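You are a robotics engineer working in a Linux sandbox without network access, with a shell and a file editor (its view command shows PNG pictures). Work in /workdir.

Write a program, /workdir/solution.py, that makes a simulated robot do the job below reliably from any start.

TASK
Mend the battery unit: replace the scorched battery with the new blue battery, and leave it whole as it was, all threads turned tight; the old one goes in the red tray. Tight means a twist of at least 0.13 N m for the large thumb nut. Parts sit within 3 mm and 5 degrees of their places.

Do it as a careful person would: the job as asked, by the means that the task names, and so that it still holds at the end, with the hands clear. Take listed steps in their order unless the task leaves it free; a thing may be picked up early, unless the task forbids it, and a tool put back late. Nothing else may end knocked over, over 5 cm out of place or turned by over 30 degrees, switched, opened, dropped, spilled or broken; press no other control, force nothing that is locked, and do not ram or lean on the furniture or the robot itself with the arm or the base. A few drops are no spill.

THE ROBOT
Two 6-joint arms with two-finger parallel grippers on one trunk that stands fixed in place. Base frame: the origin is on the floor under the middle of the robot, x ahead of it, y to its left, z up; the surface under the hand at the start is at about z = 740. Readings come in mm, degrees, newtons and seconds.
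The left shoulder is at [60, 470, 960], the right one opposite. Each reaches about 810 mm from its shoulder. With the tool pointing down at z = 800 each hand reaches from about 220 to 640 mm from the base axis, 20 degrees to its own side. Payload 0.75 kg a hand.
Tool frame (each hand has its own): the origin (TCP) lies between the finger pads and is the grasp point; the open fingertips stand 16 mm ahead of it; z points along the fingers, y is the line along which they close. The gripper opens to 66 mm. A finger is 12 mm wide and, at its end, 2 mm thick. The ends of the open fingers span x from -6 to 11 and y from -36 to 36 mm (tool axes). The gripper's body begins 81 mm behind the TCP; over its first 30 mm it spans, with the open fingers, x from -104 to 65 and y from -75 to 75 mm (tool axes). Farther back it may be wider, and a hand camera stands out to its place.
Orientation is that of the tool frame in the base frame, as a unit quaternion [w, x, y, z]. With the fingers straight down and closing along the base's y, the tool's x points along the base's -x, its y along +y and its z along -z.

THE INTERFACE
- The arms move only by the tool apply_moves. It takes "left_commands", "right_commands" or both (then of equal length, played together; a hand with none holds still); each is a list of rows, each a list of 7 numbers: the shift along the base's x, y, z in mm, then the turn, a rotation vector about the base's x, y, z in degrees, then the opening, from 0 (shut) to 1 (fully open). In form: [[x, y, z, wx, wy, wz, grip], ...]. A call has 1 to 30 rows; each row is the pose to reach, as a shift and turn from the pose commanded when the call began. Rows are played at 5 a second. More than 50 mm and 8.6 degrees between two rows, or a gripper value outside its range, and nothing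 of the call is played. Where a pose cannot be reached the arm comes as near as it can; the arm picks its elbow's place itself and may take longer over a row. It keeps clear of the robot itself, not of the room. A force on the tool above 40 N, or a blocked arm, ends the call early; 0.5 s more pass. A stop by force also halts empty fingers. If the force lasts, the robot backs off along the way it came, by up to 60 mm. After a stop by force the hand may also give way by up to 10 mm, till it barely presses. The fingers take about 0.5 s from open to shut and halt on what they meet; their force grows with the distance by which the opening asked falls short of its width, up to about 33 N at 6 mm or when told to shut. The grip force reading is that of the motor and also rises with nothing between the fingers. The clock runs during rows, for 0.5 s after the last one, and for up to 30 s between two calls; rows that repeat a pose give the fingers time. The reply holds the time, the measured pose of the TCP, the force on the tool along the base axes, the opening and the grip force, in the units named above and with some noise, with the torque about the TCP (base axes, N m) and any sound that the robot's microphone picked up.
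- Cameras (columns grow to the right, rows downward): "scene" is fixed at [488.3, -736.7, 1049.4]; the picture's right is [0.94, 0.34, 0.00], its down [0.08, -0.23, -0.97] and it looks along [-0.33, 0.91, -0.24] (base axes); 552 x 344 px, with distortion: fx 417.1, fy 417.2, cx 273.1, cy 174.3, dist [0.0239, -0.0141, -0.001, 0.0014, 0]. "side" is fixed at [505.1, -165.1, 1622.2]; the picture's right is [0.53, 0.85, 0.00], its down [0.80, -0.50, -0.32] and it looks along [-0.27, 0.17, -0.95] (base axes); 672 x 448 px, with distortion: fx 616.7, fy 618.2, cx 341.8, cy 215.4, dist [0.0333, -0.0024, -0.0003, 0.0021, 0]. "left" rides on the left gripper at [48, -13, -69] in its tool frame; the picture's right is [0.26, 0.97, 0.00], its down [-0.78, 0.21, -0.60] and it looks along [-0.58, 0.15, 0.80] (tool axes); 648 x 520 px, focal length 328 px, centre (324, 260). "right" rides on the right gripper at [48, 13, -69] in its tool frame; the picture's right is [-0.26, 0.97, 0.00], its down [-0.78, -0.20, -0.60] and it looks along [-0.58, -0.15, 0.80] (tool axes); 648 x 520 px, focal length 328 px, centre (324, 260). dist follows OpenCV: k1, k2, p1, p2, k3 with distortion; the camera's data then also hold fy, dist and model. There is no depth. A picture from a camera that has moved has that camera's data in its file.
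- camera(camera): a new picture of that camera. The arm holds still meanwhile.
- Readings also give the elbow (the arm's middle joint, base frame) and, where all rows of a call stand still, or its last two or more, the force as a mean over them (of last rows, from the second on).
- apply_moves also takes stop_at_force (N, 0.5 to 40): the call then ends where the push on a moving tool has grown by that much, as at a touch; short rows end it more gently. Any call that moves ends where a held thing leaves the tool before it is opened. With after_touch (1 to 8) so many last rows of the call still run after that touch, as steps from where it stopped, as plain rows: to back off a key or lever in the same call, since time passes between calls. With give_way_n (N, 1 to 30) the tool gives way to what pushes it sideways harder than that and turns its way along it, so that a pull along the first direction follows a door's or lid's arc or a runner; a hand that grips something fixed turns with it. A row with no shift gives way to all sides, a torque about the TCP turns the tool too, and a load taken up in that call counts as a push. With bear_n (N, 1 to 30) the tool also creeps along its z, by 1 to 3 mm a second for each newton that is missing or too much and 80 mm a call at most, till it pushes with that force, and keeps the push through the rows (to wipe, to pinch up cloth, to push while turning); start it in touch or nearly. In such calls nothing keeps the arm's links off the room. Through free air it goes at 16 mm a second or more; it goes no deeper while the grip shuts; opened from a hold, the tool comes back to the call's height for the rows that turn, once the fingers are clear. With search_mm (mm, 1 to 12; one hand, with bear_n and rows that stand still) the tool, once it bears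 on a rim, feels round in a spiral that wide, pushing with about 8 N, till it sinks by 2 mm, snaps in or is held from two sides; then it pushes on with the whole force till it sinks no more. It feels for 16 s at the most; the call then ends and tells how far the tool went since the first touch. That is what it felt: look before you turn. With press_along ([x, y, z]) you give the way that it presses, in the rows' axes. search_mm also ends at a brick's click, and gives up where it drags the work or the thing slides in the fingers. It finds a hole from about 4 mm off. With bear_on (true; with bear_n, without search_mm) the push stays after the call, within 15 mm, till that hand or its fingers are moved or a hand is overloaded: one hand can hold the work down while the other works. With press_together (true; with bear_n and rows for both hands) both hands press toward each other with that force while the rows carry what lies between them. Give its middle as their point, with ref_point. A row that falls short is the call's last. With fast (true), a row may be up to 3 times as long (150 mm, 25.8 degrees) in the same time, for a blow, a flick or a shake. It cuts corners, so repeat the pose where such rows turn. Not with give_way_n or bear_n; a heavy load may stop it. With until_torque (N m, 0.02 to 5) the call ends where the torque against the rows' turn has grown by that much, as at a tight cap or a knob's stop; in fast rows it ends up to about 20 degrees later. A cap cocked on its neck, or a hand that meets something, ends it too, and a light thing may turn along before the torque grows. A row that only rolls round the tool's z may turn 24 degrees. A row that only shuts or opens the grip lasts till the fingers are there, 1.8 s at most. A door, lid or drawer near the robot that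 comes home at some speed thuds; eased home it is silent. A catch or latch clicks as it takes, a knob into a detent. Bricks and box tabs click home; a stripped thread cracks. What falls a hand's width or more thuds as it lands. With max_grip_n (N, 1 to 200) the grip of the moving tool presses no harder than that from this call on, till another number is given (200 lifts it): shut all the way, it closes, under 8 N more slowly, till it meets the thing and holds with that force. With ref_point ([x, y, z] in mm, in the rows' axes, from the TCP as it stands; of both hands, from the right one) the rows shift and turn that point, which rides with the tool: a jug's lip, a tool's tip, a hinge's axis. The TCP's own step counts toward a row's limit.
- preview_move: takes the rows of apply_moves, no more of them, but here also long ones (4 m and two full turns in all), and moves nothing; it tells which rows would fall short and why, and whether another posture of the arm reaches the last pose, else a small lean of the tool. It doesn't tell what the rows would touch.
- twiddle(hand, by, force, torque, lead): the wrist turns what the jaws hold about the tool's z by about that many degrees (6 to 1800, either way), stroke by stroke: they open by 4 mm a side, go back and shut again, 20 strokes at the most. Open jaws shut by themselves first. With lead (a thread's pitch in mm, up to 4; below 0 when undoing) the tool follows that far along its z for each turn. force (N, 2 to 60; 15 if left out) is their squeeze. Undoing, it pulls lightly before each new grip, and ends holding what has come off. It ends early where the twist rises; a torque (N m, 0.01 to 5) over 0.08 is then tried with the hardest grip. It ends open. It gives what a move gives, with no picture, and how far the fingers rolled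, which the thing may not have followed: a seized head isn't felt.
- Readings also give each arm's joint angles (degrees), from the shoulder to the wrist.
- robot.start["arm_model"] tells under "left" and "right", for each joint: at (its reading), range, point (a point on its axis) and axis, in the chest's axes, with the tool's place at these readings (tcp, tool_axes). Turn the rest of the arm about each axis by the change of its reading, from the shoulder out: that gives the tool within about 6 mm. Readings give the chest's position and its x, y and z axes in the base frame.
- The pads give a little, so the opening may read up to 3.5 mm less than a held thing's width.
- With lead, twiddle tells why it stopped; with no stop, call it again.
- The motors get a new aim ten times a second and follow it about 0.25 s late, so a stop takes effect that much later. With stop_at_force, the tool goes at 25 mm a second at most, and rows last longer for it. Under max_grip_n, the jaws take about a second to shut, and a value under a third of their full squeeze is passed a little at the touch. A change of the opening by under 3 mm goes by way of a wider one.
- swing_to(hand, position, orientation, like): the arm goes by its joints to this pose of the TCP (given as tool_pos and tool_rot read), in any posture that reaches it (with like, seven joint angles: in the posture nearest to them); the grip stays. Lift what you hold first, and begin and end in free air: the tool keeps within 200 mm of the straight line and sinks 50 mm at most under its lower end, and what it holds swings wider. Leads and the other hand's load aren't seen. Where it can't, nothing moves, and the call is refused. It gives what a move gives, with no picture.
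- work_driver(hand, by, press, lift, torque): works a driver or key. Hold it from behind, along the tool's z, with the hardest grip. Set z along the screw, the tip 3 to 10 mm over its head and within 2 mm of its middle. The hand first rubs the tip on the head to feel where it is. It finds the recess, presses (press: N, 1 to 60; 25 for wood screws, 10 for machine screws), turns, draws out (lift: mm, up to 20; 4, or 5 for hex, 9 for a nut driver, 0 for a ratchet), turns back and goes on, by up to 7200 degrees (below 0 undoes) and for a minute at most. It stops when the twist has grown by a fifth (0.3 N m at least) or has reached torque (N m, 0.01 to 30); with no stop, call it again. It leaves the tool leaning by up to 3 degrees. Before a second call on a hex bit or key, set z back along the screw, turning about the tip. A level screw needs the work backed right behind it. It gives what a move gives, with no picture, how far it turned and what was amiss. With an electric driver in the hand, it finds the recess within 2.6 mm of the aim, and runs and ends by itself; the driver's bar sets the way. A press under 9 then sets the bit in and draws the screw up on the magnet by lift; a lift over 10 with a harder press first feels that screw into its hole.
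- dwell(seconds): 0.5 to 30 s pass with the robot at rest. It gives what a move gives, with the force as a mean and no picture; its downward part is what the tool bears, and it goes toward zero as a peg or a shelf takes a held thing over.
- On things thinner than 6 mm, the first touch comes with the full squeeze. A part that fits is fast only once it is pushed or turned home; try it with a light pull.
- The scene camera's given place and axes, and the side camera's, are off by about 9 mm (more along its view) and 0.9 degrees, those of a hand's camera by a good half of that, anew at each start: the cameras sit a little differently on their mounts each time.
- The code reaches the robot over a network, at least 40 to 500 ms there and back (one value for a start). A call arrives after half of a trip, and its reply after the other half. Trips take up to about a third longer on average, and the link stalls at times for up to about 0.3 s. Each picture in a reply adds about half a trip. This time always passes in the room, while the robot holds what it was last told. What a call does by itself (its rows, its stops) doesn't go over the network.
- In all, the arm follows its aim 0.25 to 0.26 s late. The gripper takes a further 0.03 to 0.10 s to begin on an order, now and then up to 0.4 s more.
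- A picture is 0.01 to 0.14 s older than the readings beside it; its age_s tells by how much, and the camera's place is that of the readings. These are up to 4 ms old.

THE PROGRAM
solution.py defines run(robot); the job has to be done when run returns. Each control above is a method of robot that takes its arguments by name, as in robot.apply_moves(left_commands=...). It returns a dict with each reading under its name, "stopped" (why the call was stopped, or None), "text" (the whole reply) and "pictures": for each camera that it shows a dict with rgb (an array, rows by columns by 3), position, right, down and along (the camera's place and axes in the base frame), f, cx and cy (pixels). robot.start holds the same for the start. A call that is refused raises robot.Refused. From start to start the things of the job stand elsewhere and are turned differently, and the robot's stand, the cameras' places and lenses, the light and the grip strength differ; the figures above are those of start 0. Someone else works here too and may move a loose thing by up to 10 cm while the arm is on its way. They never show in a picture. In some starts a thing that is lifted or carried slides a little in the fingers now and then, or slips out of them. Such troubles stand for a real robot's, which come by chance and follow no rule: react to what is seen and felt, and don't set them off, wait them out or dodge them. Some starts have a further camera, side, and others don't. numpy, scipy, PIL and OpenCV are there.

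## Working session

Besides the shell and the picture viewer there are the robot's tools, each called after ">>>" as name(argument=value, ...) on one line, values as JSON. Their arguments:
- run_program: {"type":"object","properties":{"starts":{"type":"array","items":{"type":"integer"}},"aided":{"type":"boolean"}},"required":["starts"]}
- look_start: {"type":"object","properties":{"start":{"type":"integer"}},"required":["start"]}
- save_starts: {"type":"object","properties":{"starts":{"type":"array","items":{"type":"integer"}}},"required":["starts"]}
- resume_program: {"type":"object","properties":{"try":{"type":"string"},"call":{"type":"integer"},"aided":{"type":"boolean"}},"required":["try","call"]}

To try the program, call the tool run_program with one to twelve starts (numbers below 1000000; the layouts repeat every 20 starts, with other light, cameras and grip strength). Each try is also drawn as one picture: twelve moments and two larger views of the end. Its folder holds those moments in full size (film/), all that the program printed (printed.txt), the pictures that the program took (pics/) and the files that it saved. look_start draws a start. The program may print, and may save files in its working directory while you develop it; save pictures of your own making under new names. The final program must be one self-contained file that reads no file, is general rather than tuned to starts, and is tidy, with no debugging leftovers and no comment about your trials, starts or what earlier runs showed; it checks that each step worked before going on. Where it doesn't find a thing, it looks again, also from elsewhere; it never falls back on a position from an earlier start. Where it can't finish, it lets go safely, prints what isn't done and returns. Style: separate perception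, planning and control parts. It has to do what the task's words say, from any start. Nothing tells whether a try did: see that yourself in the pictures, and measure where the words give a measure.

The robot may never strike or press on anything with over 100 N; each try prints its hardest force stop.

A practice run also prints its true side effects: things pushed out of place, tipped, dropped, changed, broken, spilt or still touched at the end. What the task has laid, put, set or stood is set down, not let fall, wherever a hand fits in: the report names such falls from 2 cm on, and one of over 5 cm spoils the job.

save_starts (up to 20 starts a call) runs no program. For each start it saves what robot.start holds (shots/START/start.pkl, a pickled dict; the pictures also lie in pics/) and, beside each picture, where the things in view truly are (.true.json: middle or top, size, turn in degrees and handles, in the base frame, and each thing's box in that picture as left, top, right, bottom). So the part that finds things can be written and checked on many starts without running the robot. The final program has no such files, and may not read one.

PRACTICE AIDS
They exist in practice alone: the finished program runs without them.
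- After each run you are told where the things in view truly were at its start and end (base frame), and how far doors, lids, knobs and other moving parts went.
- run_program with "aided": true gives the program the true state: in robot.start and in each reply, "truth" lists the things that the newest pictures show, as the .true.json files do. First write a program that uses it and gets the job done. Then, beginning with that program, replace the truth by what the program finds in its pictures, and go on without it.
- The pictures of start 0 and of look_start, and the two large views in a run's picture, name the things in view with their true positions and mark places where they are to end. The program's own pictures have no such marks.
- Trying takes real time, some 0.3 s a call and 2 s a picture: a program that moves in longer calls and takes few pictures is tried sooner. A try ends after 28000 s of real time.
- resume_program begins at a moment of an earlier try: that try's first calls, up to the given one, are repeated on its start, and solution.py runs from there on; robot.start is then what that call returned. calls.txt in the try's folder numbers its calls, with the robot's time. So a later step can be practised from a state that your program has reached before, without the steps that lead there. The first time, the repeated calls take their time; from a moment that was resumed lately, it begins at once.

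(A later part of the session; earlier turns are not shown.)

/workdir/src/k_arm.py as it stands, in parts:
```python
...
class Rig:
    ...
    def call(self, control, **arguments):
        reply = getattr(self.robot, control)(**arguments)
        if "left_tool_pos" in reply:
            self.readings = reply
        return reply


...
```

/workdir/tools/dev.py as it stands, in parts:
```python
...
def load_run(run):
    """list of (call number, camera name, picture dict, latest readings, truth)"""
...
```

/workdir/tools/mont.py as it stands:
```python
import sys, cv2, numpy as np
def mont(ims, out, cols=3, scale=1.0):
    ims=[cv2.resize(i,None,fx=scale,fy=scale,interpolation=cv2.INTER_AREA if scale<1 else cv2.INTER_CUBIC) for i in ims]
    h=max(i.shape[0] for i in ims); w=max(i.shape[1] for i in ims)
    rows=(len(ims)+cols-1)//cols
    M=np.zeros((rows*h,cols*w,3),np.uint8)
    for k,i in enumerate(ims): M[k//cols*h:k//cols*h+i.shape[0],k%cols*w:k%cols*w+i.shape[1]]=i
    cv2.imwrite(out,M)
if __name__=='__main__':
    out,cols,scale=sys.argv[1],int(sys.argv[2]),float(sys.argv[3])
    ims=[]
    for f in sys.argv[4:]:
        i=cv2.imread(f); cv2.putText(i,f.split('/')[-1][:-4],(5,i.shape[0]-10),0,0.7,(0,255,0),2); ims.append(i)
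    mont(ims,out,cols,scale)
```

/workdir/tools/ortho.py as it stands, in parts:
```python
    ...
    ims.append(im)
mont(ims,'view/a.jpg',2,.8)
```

>>> run_program(starts=[1,4,5,19], aided=true)

```text
start 1: the program ran to its end; ended at 944 s after 479 calls; force stops 1, the hardest at 42 N; side effects: none; picture: runs/022_start1/film.png
truly, at the start (base frame, mm): blue battery middle [415.0, 44.0, 763.0], turned -90.0 degrees; blue battery middle [421.0, 207.0, 749.0], turned -166.0 degrees; yellow clamp bar middle [415.0, 10.0, 778.0], turned -90.0 degrees; large thumb nut middle [415.0, 10.0, 789.0], turned -90.0 degrees; scorched battery middle [415.0, -24.0, 763.0], turned -90.0 degrees; red tray top [360.0, -160.0, 744.0], turned -110.0 degrees; red tray middle [360.0, -160.0, 753.0], turned -110.0 degrees; battery unit case middle [415.0, 10.0, 765.0], turned -90.0 degrees; insulating tape middle [545.0, 90.0, 749.0], turned -90.0 degrees; steel parts dish middle [620.0, 200.0, 761.0], turned -90.0 degrees; tester's TEST key middle [574.0, 357.0, 764.0], slid to -0.0 (shut 0.0, open 2.0); cell tester's contact clip middle [565.0, 383.0, 770.0], turned to -0.0 degrees (shut 0.0, open 100.0); red plug middle [451.0, -360.0, 746.0], turned -90.0 degrees
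truly, at the end (base frame, mm): blue battery middle [416.0, 46.0, 763.0], turned -90.0 degrees; blue battery middle [416.0, -21.0, 763.0], turned -90.0 degrees; yellow clamp bar middle [354.0, 182.0, 745.0], turned -60.0 degrees; large thumb nut middle [315.0, 98.0, 746.0], turned -61.0 degrees; scorched battery middle [362.0, -158.0, 753.0], turned -110.0 degrees; red tray top [360.0, -160.0, 744.0], turned -110.0 degrees; red lead middle [365.0, -410.0, 743.0]; red plug middle [451.0, -360.0, 746.0], turned -90.0 degrees; red tray middle [360.0, -160.0, 753.0], turned -110.0 degrees; red plug middle [451.0, -460.0, 746.0], turned -90.0 degrees; white plug middle [451.0, -512.0, 746.0], turned -90.0 degrees; cell tester's contact clip middle [565.0, 383.0, 770.0], turned to -0.0 degrees (shut 0.0, open 100.0); tester's TEST key middle [574.0, 357.0, 764.0], slid to -0.0 (shut 0.0, open 2.0); yellow plug middle [453.0, -564.0, 746.0], turned -90.0 degrees; cell tester middle [595.0, 380.0, 754.0], turned -96.0 degrees; small circuit board middle [550.0, 520.0, 744.0], turned -83.0 degrees
truly, parts that move: tester's TEST key slides from 0 (shut) to 2 (open) mm: -0 at the start, -0 to -0 on the way, -0 at the end; cell tester's contact clip turns from 0 (shut) to 100 (open) degrees: -0 at the start, -0 to -0 on the way, -0 at the end
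Trying to put in the new battery: the new battery doesn't go into its place.
Trying to put in the new battery: the new battery isn't seated.
Trying to put on the clamp bar: the case isn't where it was.
Trying to put on the clamp bar: the clamp bar isn't where it was.
Trying to put on the clamp bar: the clamp bar is nowhere to be seen.
Trying to put on the clamp bar: the clamp bar is nowhere to be seen.
Trying to put on the clamp bar: the clamp bar is nowhere to be seen.
Trying to put on the clamp bar: the clamp bar is nowhere to be seen.
Not done: put on the clamp bar; put on the thumb nut; turn the thumb nut tight.

start 4: the program ran to its end; ended at 660 s after 357 calls; force stops 0; side effects: none; picture: runs/022_start4/film.png
truly, at the start (base frame, mm): blue battery middle [465.0, -6.0, 763.0], turned -90.0 degrees; blue battery middle [481.0, 212.0, 749.0], turned -57.0 degrees; yellow clamp bar middle [465.0, -40.0, 778.0], turned -90.0 degrees; large thumb nut middle [465.0, -40.0, 789.0], turned -90.0 degrees; scorched battery middle [465.0, -74.0, 763.0], turned -90.0 degrees; red tray top [470.0, -200.0, 744.0], turned -102.0 degrees; red tray middle [470.0, -200.0, 753.0], turned -102.0 degrees; battery unit case middle [465.0, -40.0, 765.0], turned -90.0 degrees; red plug middle [501.0, -410.0, 746.0], turned -90.0 degrees; red lead middle [415.0, -460.0, 743.0]; parts bin middle [690.0, -100.0, 802.0], turned -90.0 degrees; pencil middle [685.0, -245.0, 744.0], turned 8.0 degrees; insulating tape middle [595.0, 40.0, 749.0], turned -90.0 degrees; red plug middle [501.0, -510.0, 746.0], turned -90.0 degrees; steel parts dish middle [670.0, 150.0, 761.0], turned -90.0 degrees
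truly, at the end (base frame, mm): blue battery middle [464.0, -8.0, 763.0], turned -91.0 degrees; blue battery middle [463.0, -76.0, 763.0], turned -91.0 degrees; yellow clamp bar middle [355.0, -183.0, 745.0], turned -91.0 degrees; large thumb nut middle [355.0, -85.0, 746.0], turned -42.0 degrees; scorched battery middle [489.0, -202.0, 753.0], turned -105.0 degrees; red tray top [472.0, -200.0, 744.0], turned -102.0 degrees; red lead middle [415.0, -460.0, 743.0]; red plug middle [501.0, -410.0, 746.0], turned -90.0 degrees; red tray middle [472.0, -200.0, 753.0], turned -102.0 degrees; red plug middle [501.0, -510.0, 746.0], turned -90.0 degrees; cell tester's contact clip middle [615.0, 333.0, 770.0], turned to -0.0 degrees (shut 0.0, open 100.0); white plug middle [500.0, -562.0, 746.0], turned -90.0 degrees; tester's TEST key middle [625.0, 307.0, 764.0], slid to -0.0 (shut 0.0, open 2.0); battery unit case middle [463.0, -42.0, 765.0], turned -91.0 degrees; small circuit board middle [600.0, 470.0, 744.0], turned -83.0 degrees; cell tester middle [645.0, 330.0, 754.0], turned -96.0 degrees
truly, parts that move: cell tester's contact clip turns from 0 (shut) to 100 (open) degrees: -0 at the start, -0 to -0 on the way, -0 at the end; tester's TEST key slides from 0 (shut) to 2 (open) mm: -0 at the start, -0 to -0 on the way, -0 at the end
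Trying to lay the scorched battery in the tray: the scorched battery isn't where it was.
Trying to put on the clamp bar: the case isn't where it was.
Trying to put on the clamp bar: the case isn't where it was.
Trying to put on the clamp bar: the clamp bar doesn't go into its place.
Trying to put on the clamp bar: the case isn't where it was.
Trying to put on the clamp bar: no hand can bring the clamp bar to its place.
Trying to put on the clamp bar: no hand can bring the clamp bar to its place.
Not done: put on the clamp bar; put on the thumb nut; turn the thumb nut tight.

start 5: the program ran to its end; ended at 729 s after 347 calls; force stops 0; side effects: none; picture: runs/022_start5/film.png
truly, at the start (base frame, mm): blue battery middle [315.0, 44.0, 763.0], turned -90.0 degrees; blue battery middle [306.0, 151.0, 749.0], turned 166.0 degrees; yellow clamp bar middle [315.0, 10.0, 778.0], turned -90.0 degrees; large thumb nut middle [315.0, 10.0, 789.0], turned -90.0 degrees; scorched battery middle [315.0, -24.0, 763.0], turned -90.0 degrees; red tray top [301.0, -187.0, 744.0], turned -92.0 degrees; red tray middle [301.0, -187.0, 753.0], turned -92.0 degrees; small screw middle [499.0, 179.0, 756.0], turned 70.0 degrees; insulating tape middle [445.0, 90.0, 749.0], turned -90.0 degrees; small screw middle [511.0, 222.0, 756.0], turned -24.0 degrees; steel parts dish middle [520.0, 200.0, 761.0], turned -90.0 degrees; battery unit case middle [315.0, 10.0, 765.0], turned -90.0 degrees; small screw middle [531.0, 190.0, 756.0], turned 23.0 degrees; tester's TEST key middle [474.0, 357.0, 764.0], slid to -0.0 (shut 0.0, open 2.0); cell tester's contact clip middle [465.0, 383.0, 770.0], turned to -0.0 degrees (shut 0.0, open 100.0); parts bin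 middle [540.0, -50.0, 802.0], turned -90.0 degrees
truly, at the end (base frame, mm): blue battery middle [310.0, 50.0, 763.0], turned -92.0 degrees; blue battery middle [308.0, -18.0, 763.0], turned 88.0 degrees; yellow clamp bar middle [309.0, 16.0, 778.0], turned -92.0 degrees; large thumb nut middle [309.0, 16.0, 789.0], turned 61.0 degrees; scorched battery middle [304.0, -186.0, 753.0], turned -106.0 degrees; red tray top [301.0, -187.0, 744.0], turned -92.0 degrees; red plug middle [351.0, -360.0, 746.0], turned -90.0 degrees; red lead middle [265.0, -410.0, 743.0]; cell tester's contact clip middle [465.0, 383.0, 770.0], turned to -0.0 degrees (shut 0.0, open 100.0); red plug middle [351.0, -460.0, 746.0], turned -90.0 degrees; red tray middle [301.0, -187.0, 753.0], turned -92.0 degrees; tester's TEST key middle [474.0, 357.0, 764.0], slid to -0.0 (shut 0.0, open 2.0); white plug middle [351.0, -512.0, 746.0], turned -90.0 degrees; cell tester middle [495.0, 380.0, 754.0], turned -96.0 degrees; yellow plug middle [353.0, -564.0, 746.0], turned -90.0 degrees; rechargeable cell middle [488.0, 475.0, 742.0], turned -66.0 degrees
truly, parts that move: tester's TEST key slides from 0 (shut) to 2 (open) mm: -0 at the start, -0 to -0 on the way, -0 at the end; cell tester's contact clip turns from 0 (shut) to 100 (open) degrees: -0 at the start, -0 to -0 on the way, -0 at the end
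Trying to put on the clamp bar: the clamp bar has been moved.
The thumb nut is tight at about 0.29 N m.
The battery unit is mended.

start 19: the program ran to its end; ended at 782 s after 368 calls; force stops 0; side effects: none; picture: runs/022_start19/film.png
truly, at the start (base frame, mm): blue battery middle [415.0, 94.0, 763.0], turned -90.0 degrees; blue battery middle [301.0, 214.0, 749.0], turned -163.0 degrees; yellow clamp bar middle [415.0, 60.0, 778.0], turned -90.0 degrees; large thumb nut middle [415.0, 60.0, 789.0], turned -90.0 degrees; scorched battery middle [415.0, 26.0, 763.0], turned -90.0 degrees; red tray top [392.0, -107.0, 744.0], turned -84.0 degrees; red tray middle [392.0, -107.0, 753.0], turned -84.0 degrees; battery unit case middle [415.0, 60.0, 765.0], turned -90.0 degrees; red plug middle [451.0, -310.0, 746.0], turned -90.0 degrees; insulating tape middle [545.0, 140.0, 749.0], turned -90.0 degrees; parts bin middle [640.0, 0.0, 802.0], turned -90.0 degrees; pencil middle [635.0, -145.0, 744.0], turned 8.0 degrees; red lead middle [365.0, -360.0, 743.0]; tester's TEST key middle [575.0, 407.0, 764.0], slid to -0.0 (shut 0.0, open 2.0); cell tester's contact clip middle [565.0, 433.0, 770.0], turned to -0.0 degrees (shut 0.0, open 100.0); steel parts dish middle [620.0, 250.0, 761.0], turned -90.0 degrees
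truly, at the end (base frame, mm): blue battery middle [413.0, 93.0, 763.0], turned -94.0 degrees; blue battery middle [409.0, 26.0, 763.0], turned 86.0 degrees; yellow clamp bar middle [411.0, 59.0, 778.0], turned -94.0 degrees; large thumb nut middle [411.0, 60.0, 790.0], turned -17.0 degrees; scorched battery middle [402.0, -106.0, 753.0], turned -84.0 degrees; red tray top [392.0, -107.0, 744.0], turned -84.0 degrees; red lead middle [365.0, -360.0, 743.0]; red plug middle [451.0, -310.0, 746.0], turned -90.0 degrees; red plug middle [451.0, -410.0, 746.0], turned -90.0 degrees; white plug middle [450.0, -462.0, 746.0], turned -90.0 degrees; yellow plug middle [452.0, -514.0, 746.0], turned -90.0 degrees; red tray middle [392.0, -107.0, 753.0], turned -84.0 degrees; cell tester's contact clip middle [565.0, 433.0, 770.0], turned to -0.0 degrees (shut 0.0, open 100.0); tester's TEST key middle [575.0, 407.0, 764.0], slid to -0.0 (shut 0.0, open 2.0); battery unit case middle [411.0, 60.0, 765.0], turned -94.0 degrees; cell tester middle [595.0, 430.0, 754.0], turned -96.0 degrees
truly, parts that move: tester's TEST key slides from 0 (shut) to 2 (open) mm: -0 at the start, -0 to -0 on the way, -0 at the end; cell tester's contact clip turns from 0 (shut) to 100 (open) degrees: -0 at the start, -0 to -0 on the way, -0 at the end
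Trying to lay the scorched battery in the tray: the red tray isn't where it was.
Trying to put in the new battery: the case isn't where it was.
Trying to turn the thumb nut tight: the thumb nut isn't on the stud.
Trying to turn the thumb nut tight: the fingers have missed the thumb nut.
Trying to turn the thumb nut tight: the thumb nut isn't where it was.
Trying to turn the thumb nut tight: the thumb nut has been moved.
Trying to turn the thumb nut tight: the fingers have missed the thumb nut.
Trying to turn the thumb nut tight: the thumb nut has been moved.
Not done: turn the thumb nut tight.
```

```bash
cd /workdir; sed -n '/== put in the new battery 0/,/== put on the clamp bar 3/p' runs/022_start1/notes.txt | cut -c1-130 | sed 's/^ *//' | grep -v "fit case 0.00" | sed -n '18,125p'
```

```text
fit case 0.40 30 [ 7.6  -2.26 -7.16  0.16 -0.88 -1.11] [0.51 0.24 1.15]
fit case 0.97 60 [ 1.24  5.06 -0.84 -0.02 -0.59 -0.1 ] [0.77 0.18 1.65]
down new battery -1.58
look left new battery call 153
fit case 0.48 36 [ 6.56 -1.51 -6.72  1.34 -0.65  0.04] [1.01 0.35 1.3 ]
fit case 0.91 69 [ 1.39  4.99  0.12  0.01 -1.86 -0.01] [0.76 0.18 1.17]
fit new battery 1.00 128 [ 0.06 -0.16 -2.34 -0.86 -0.07  0.01] [0.12 0.1  0.35]
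fetch new battery right False 22 roll 40.00
look right new battery call 157
fit case 0.98 144 [ 2.93  3.57  0.65 -0.97  0.21  1.88] [0.6  0.47 1.02]
fit new battery 0.65 93 [-0.86  1.78 -1.7   0.08 -0.14  1.84] [0.44 0.11 0.55]
look right new battery call 159
fit case 1.00 35 [ 1.7   0.89  0.97 -0.    0.18  0.25] [1.54 1.11 1.54]
fit case 1.00 34 [ 1.37  0.81  0.97 -0.03  0.54  0.33] [1.87 1.39 2.31]
fit new battery 0.73 98 [-0.02 -0.32  0.9  -0.12 -0.21 -0.06] [0.23 0.07 0.27]
at new battery [ 0.    0.05 -0.2  -0.1  -0.18  0.14]
look right new battery call 167
fit new battery 0.67 78 [ 0.88  0.09  0.74 -0.38 -0.49 -0.17] [0.25 0.07 0.22]
fit case 1.00 69 [ 1.18  0.17 -0.55 -0.16  0.14  0.25] [0.98 0.76 1.34]
fit case 1.00 69 [ 1.15  0.25 -0.69 -0.09  0.32  0.33] [1.12 0.94 1.78]
in hand [19.08  0.08 12.5 ] [ 0.34 -0.03] 36.30
look right case call 169
fit new battery 0.66 77 [-0.09 -0.03 -0.07 -0.16  0.37 -0.02] [0.26 0.07 0.24]
fit case 0.94 186 [-2.97 -5.01  0.39 -0.   -0.11 -0.13] [0.14 0.08 0.1 ]
look right case call 175
fit new battery 0.78 89 [-0.84 -0.03 -0.03 -0.17  0.21 -0.01] [0.29 0.07 0.21]
fit case 0.93 132 [0.19 0.3  0.14 0.03 0.07 0.06] [0.13 0.09 0.08]
line up [-0.59 -0.38 -0.31 -0.33  0.11  0.04]
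pass 9.60 ([1.29 0.8  8.11] 0.34 -0.18)
pass 9.60 ([4.59 1.34 8.23] 0.69 -0.00)
pass 9.60 ([7.76 1.4  8.14] 1.09 0.13)
look right case call 185
fit new battery 0.68 79 [-0.95  0.03  0.87  0.05  1.79  0.01] [0.24 0.07 0.21]
fit case 0.95 194 [-0.25  0.01  0.1   0.02 -0.03 -0.01] [0.14 0.08 0.11]
look right case call 191
fit new battery 0.79 90 [ 0.73 -0.02 -0.01 -0.12  0.4  -0.08] [0.15 0.07 0.16]
fit case 0.93 120 [-0.11  0.12  0.2  -0.04  0.15 -0.08] [0.15 0.09 0.08]
line up [ 0.71  1.29 -0.03 -0.1   1.    0.1 ]
pass 9.60 ([0.7  1.89 8.83] 0.61 0.19)
pass 9.60 ([3.09 2.51 8.57] 1.25 0.73)
pass 9.60 ([6.1  3.29 9.89] 1.75 0.51)
look right case call 201
fit new battery 0.69 81 [-0.78  0.02  0.34  0.09  0.82  0.02] [0.24 0.07 0.2 ]
fit case 0.95 195 [-0.13  0.13 -0.32  0.06  0.02  0.18] [0.13 0.09 0.11]
look right case call 207
fit new battery 0.79 92 [ 0.73 -0.02 -0.01 -0.13  0.25 -0.02] [0.16 0.06 0.16]
fit case 0.94 119 [ 0.18 -0.02  0.37  0.14 -0.09 -0.12] [0.13 0.09 0.07]
line up [-0.07 -0.8   1.72 -0.01  0.41 -0.01]
pass 9.60 ([1.42 1.9  7.49] 0.39 0.02)
pass 9.60 ([4.36 1.86 7.76] 0.71 0.41)
pass 9.60 ([8.52 1.54 7.68] 1.13 0.44)
!! Trying to put in the new battery: the new battery doesn't go into its place.
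== put in the new battery 1 call 215 t 453.00
look right new battery call 218
fit new battery 0.68 81 [-0.71  0.02  0.84  0.05  1.82 -0.  ] [0.24 0.06 0.19]
fit case 0.95 180 [-0.33 -0.5  -0.32 -0.13 -0.    0.08] [0.15 0.09 0.11]
in hand [20.92  0.09 10.54] [-5.32  0.32] 36.30
park new battery [-110.     0.     9.5] 93.14 66.90
look right new battery call 220
fit new battery 0.75 88 [ 0.74  0.02 -0.04  0.24  0.21 -0.11] [0.19 0.06 0.16]
fit case 0.95 61 [ 4.27  4.2   1.16 -0.25 -0.35  0.31] [1.12 0.59 0.94]
fit case 0.95 61 [ 4.3   4.07  1.26 -0.45 -0.44  0.21] [1.22 0.67 1.08]
down new battery 0.05
look right new battery call 225
fit case 0.91 40 [ 5.27  5.35 -0.26 -0.13  0.08  0.24] [1.83 1.   1.58]
fit case 0.91 40 [ 5.47  5.47 -0.46 -0.13  0.1   0.23] [2.13 1.13 1.82]
fit new battery 0.70 92 [ 1.25  0.13 -0.38  0.13  0.24  0.02] [0.32 0.07 0.31]
fetch new battery right False 23 roll 29.00
look right new battery call 227
fit case 0.99 171 [ 4.    4.32  1.24 -0.11 -0.2   0.09] [0.56 0.23 0.59]
fit new battery 0.62 86 [-0.22  4.01 -1.47  0.35 -0.13  0.28] [0.42 0.11 0.56]
look right new battery call 229
fit case 1.00 28 [2.05 0.69 0.52 0.02 0.04 0.05] [1.92 1.   1.46]
fit case 1.00 28 [2.01 0.69 0.53 0.02 0.08 0.08] [2.08 1.15 1.79]
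fit new battery 0.63 84 [ 0.07  0.14  0.49  0.   -0.05 -0.14] [0.43 0.08 0.31]
at new battery [ 0.48  0.25  1.06  0.   -0.04 -0.03]
look right new battery call 234
fit new battery 0.64 74 [-0.37  0.12  0.42 -0.22 -0.02 -0.59] [0.23 0.07 0.22]
fit case 0.94 51 [ 1.82  0.4  -0.62 -0.11  0.02 -0.05] [1.59 0.73 1.52]
fit case 0.94 51 [ 1.6   0.35 -0.48 -0.1   0.14  0.06] [1.91 0.87 1.84]
in hand [18.99  0.12 12.66] [0.06 0.31] 36.30
look right case call 236
fit new battery 0.62 72 [-0.08 -0.04 -0.13 -0.26  0.4   0.02] [0.27 0.07 0.25]
fit case 0.94 188 [-3.25 -4.44  0.22 -0.05 -0.22 -0.2 ] [0.14 0.09 0.11]
look right case call 238
fit new battery 0.64 74 [ 0.   -0.03  0.07 -0.25 -0.12 -0.01] [0.27 0.07 0.24]
fit case 0.94 126 [ 0.24  0.39  0.57  0.23 -0.07  0.08] [0.13 0.09 0.08]
line up [ 0.68 -0.16 -0.28 -0.07 -0.1  -0.09]
pass 9.60 ([1.39 0.14 9.29] 0.41 -0.05)
pass 9.60 ([1.88 1.09 8.97] 0.80 0.25)
pass 9.60 ([4.37 1.96 8.84] 1.10 0.05)
look right case call 248
fit new battery 0.62 71 [-0.02 -0.04  0.67  0.34  2.26  0.27] [0.27 0.07 0.24]
fit case 0.95 195 [-0.46 -0.28 -0.11 -0.19  0.07 -0.02] [0.14 0.08 0.11]
look right case call 254
fit new battery 0.64 74 [-0.03 -0.03  0.03 -0.22  0.1  -0.03] [0.27 0.07 0.23]
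fit case 0.94 115 [0.2  0.21 0.26 0.26 0.02 0.03] [0.14 0.09 0.08]
line up [ 0.21  1.03  0.72  0.41 -0.18  0.08]
pass 9.60 ([0.91 1.42 8.66] 0.48 -0.00)
pass 9.60 ([2.51 1.73 7.8 ] 0.99 0.31)
pass 9.60 ([6.68 1.05 6.95] 1.51 0.45)
home 3.99 ([5.4  0.61 6.94] 0.93 -0.09)
look right case call 265
fit case 0.67 236 [ 0.95  0.96 -0.35  0.11 -0.28 -0.23] [0.1  0.08 0.12]
fit new battery 0.60 80 [ 1.32 -0.25  3.55 -0.16 -7.8   1.13] [0.36 0.1  0.39]
seated ([ 1.32 -0.25  3.55] 7.80 1.15)
!! Trying to put in the new battery: the new battery isn't seated.
== put in the new battery 2 call 265 t 562.00
```

```bash
cd /workdir; cat > tools/at.py <<'EOF'
"""at.py run call...: pictures of these calls with the fit of a part (from the truth) drawn in"""
from dev import *
L,P=load_run('runs/'+sys.argv[1]); F={i:p['file'] for i,c,p,l,t in P}
ims=[]
for a in sys.argv[2:]:
    im=cv2.imread(F[int(a)]); cv2.putText(im,a,(5,510),0,0.8,(0,255,0),2); ims.append(im)
mont(ims,'view/a.jpg',3 if len(ims)>4 or len(ims)==3 else 2,.65 if len(ims)>2 else 1)
EOF
grep -B7 "!! Trying to put on the clamp bar: the c" runs/022_start1/notes.txt | head -26 | cut -c1-130; python3 tools/at.py 022_start1 157 169 175 265 $(grep -B7 "!! Trying to put on the clamp bar: the c" runs/022_start1/notes.txt | grep ^look | awk '{print $NF}' | head -2)
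```

```text
    fit case 0.79 184 [-1.47 -5.39 -3.74 -2.18  1.47 -2.83] [1.91 2.88 1.33]
    fit case 0.86 197 [ 0.15 -8.15 -4.69 -2.68  1.67 -3.48] [2.05 3.06 1.41]
in hand [ 3.2  -0.03 12.97] [ 0.61 -0.46] 27.40
look left case call 312
    fit clamp bar 0.94 127 [-0.12 -0.23  0.36  0.77  0.49  0.04] [0.09 0.6  0.32]
    fit case 0.07 9 [ 1.38  5.38 -4.7   1.24  0.54  7.28] [1.96 1.31 3.41]
    fit case 0.11 15 [ -5.27   0.03 -18.84   0.53  -0.67   0.12] [0.9  0.69 1.4 ]
!! Trying to put on the clamp bar: the case isn't where it was.
--
    fit clamp bar 0.96 148 [-4.29  6.46 28.07  1.14 -4.95  0.61] [0.1  0.3  0.25]
   candidate clamp bar 0.50 [385.44 154.47 768.6 ] 30.00
    fit clamp bar 0.55 112 [-4.13 -0.3  27.1   0.95 -3.26  0.61] [0.67 8.   1.94]
   candidate clamp bar 0.48 [391.44 151.47 745.  ] 50.00
    fit clamp bar 0.09 16 [-2.27  2.05  0.4  -0.41  0.04  0.64] [0.65 2.34 3.98]
   candidate clamp bar 0.42 [370.44 208.47 745.  ] 30.00
    fit clamp bar 0.43 73 [-1.47 -0.01 -0.49 -0.01 -0.    0.24] [ 4.74 15.   14.23]
!! Trying to put on the clamp bar: the clamp bar isn't where it was.
--
    fit case 0.01 1 [-0.07 -1.55  0.2  -0.02 -0.06 -0.77] [14.99 12.25  7.85]
    fit case 0.00 0 [ 0.  0.  0. -0.  0. -0.] [10. 10.  4.]
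    fit case 0.00 0 [ 0.    0.01  0.   -0.    0.   -0.  ] [15. 15.  8.]
    fit case 0.00 0 [-0.  0.  0. -0.  0. -0.] [10. 10.  4.]
    fit case 0.00 0 [-0.  0.  0. -0.  0. -0.] [15. 15.  8.]
    fit case 0.00 0 [-0.  0.  0. -0. -0.  0.] [10. 10.  4.]
    fit case 0.00 0 [-0.  0.  0. -0. -0.  0.] [15. 15.  8.]
!! Trying to put on the clamp bar: the clamp bar is nowhere to be seen.
```

View /workdir/view/a.jpg

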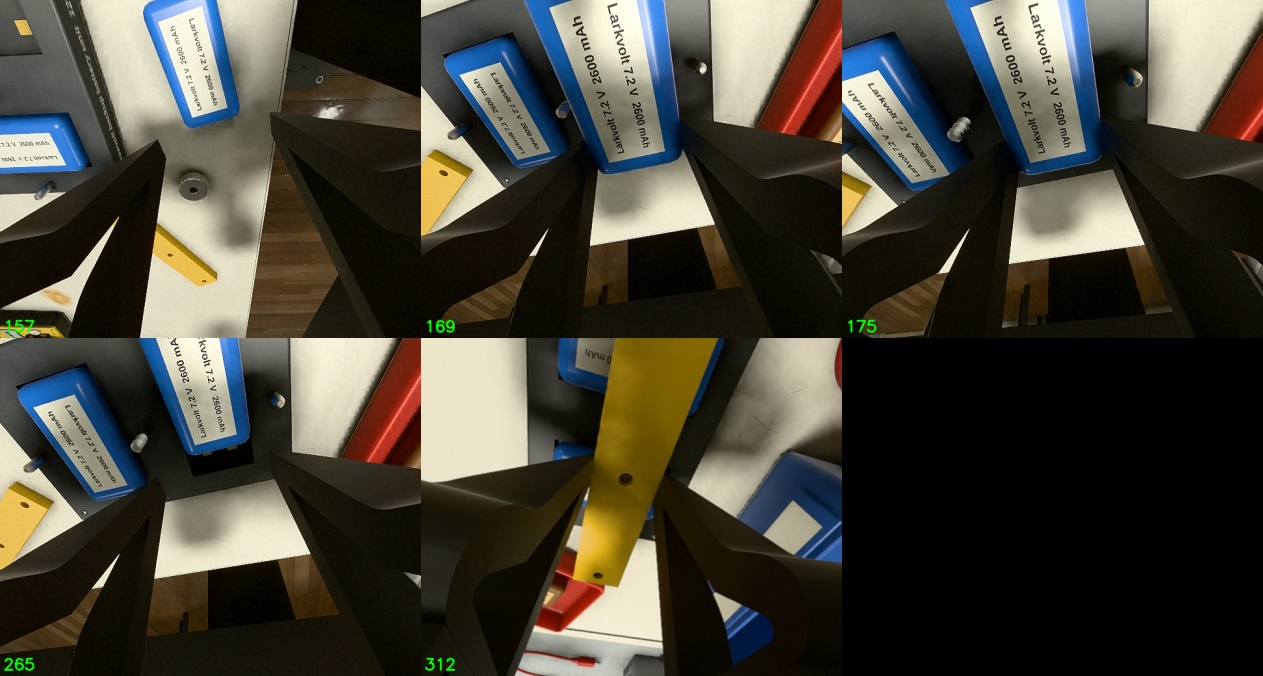

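```bash
cd /workdir; ls; wc -l src/*.py tests/*.py tools/*; ls runs | tail -20
```

```text
pics
runs
shots
solution.py
src
start0
tests
tools
view
    115 src/a_geometry.py
     40 src/b_shapes.py
    194 src/c_view.py
     85 src/d_fit.py
    153 src/e_models.py
    302 src/f_scene.py
    137 src/h_plan.py
    261 src/k_arm.py
    304 src/l_skills.py
    148 src/m_thread.py
    129 src/n_job.py
     24 tests/common.py
     22 tests/debug.py
      3 tests/survey.py
     18 tests/t1.py
     14 tests/t2.py
     24 tests/t3.py
     20 tests/t4.py
     28 tests/t5.py
     24 tests/t6.py
     43 tests/t7.py
     38 tests/t8.py
     20 tests/t9.py
      0 tools/__pycache__
     19 tools/afterstop.py
      7 tools/at.py
     20 tools/build.py
     39 tools/dev.py
      9 tools/drift.py
      6 tools/ed.py
     14 tools/fingers0.py
     65 tools/fingers1.py
     49 tools/geo1.py
     31 tools/geo2.py
     25 tools/kin.py
     13 tools/lead.py
     14 tools/mont.py
     11 tools/ortho.py
     19 tools/ov.py
     18 tools/rec.py
      3 tools/sh.sh
     16 tools/sysid.py
     17 tools/sysid2.py
     12 tools/sysid3.py
     25 tools/sysid4.py
     28 tools/torq.py
     12 tools/truecmd.py
   2618 total
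009_start4
010_start0
011_start0
012_start0
012_start5
013_start0
013_start5
014_start0
015_start0
015_start4
016_start0
017_start0
018_start0
019_start0
020_start0
021_start0
022_start1
022_start19
022_start4
022_start5wc: tools/__pycache__: Is a directory
```

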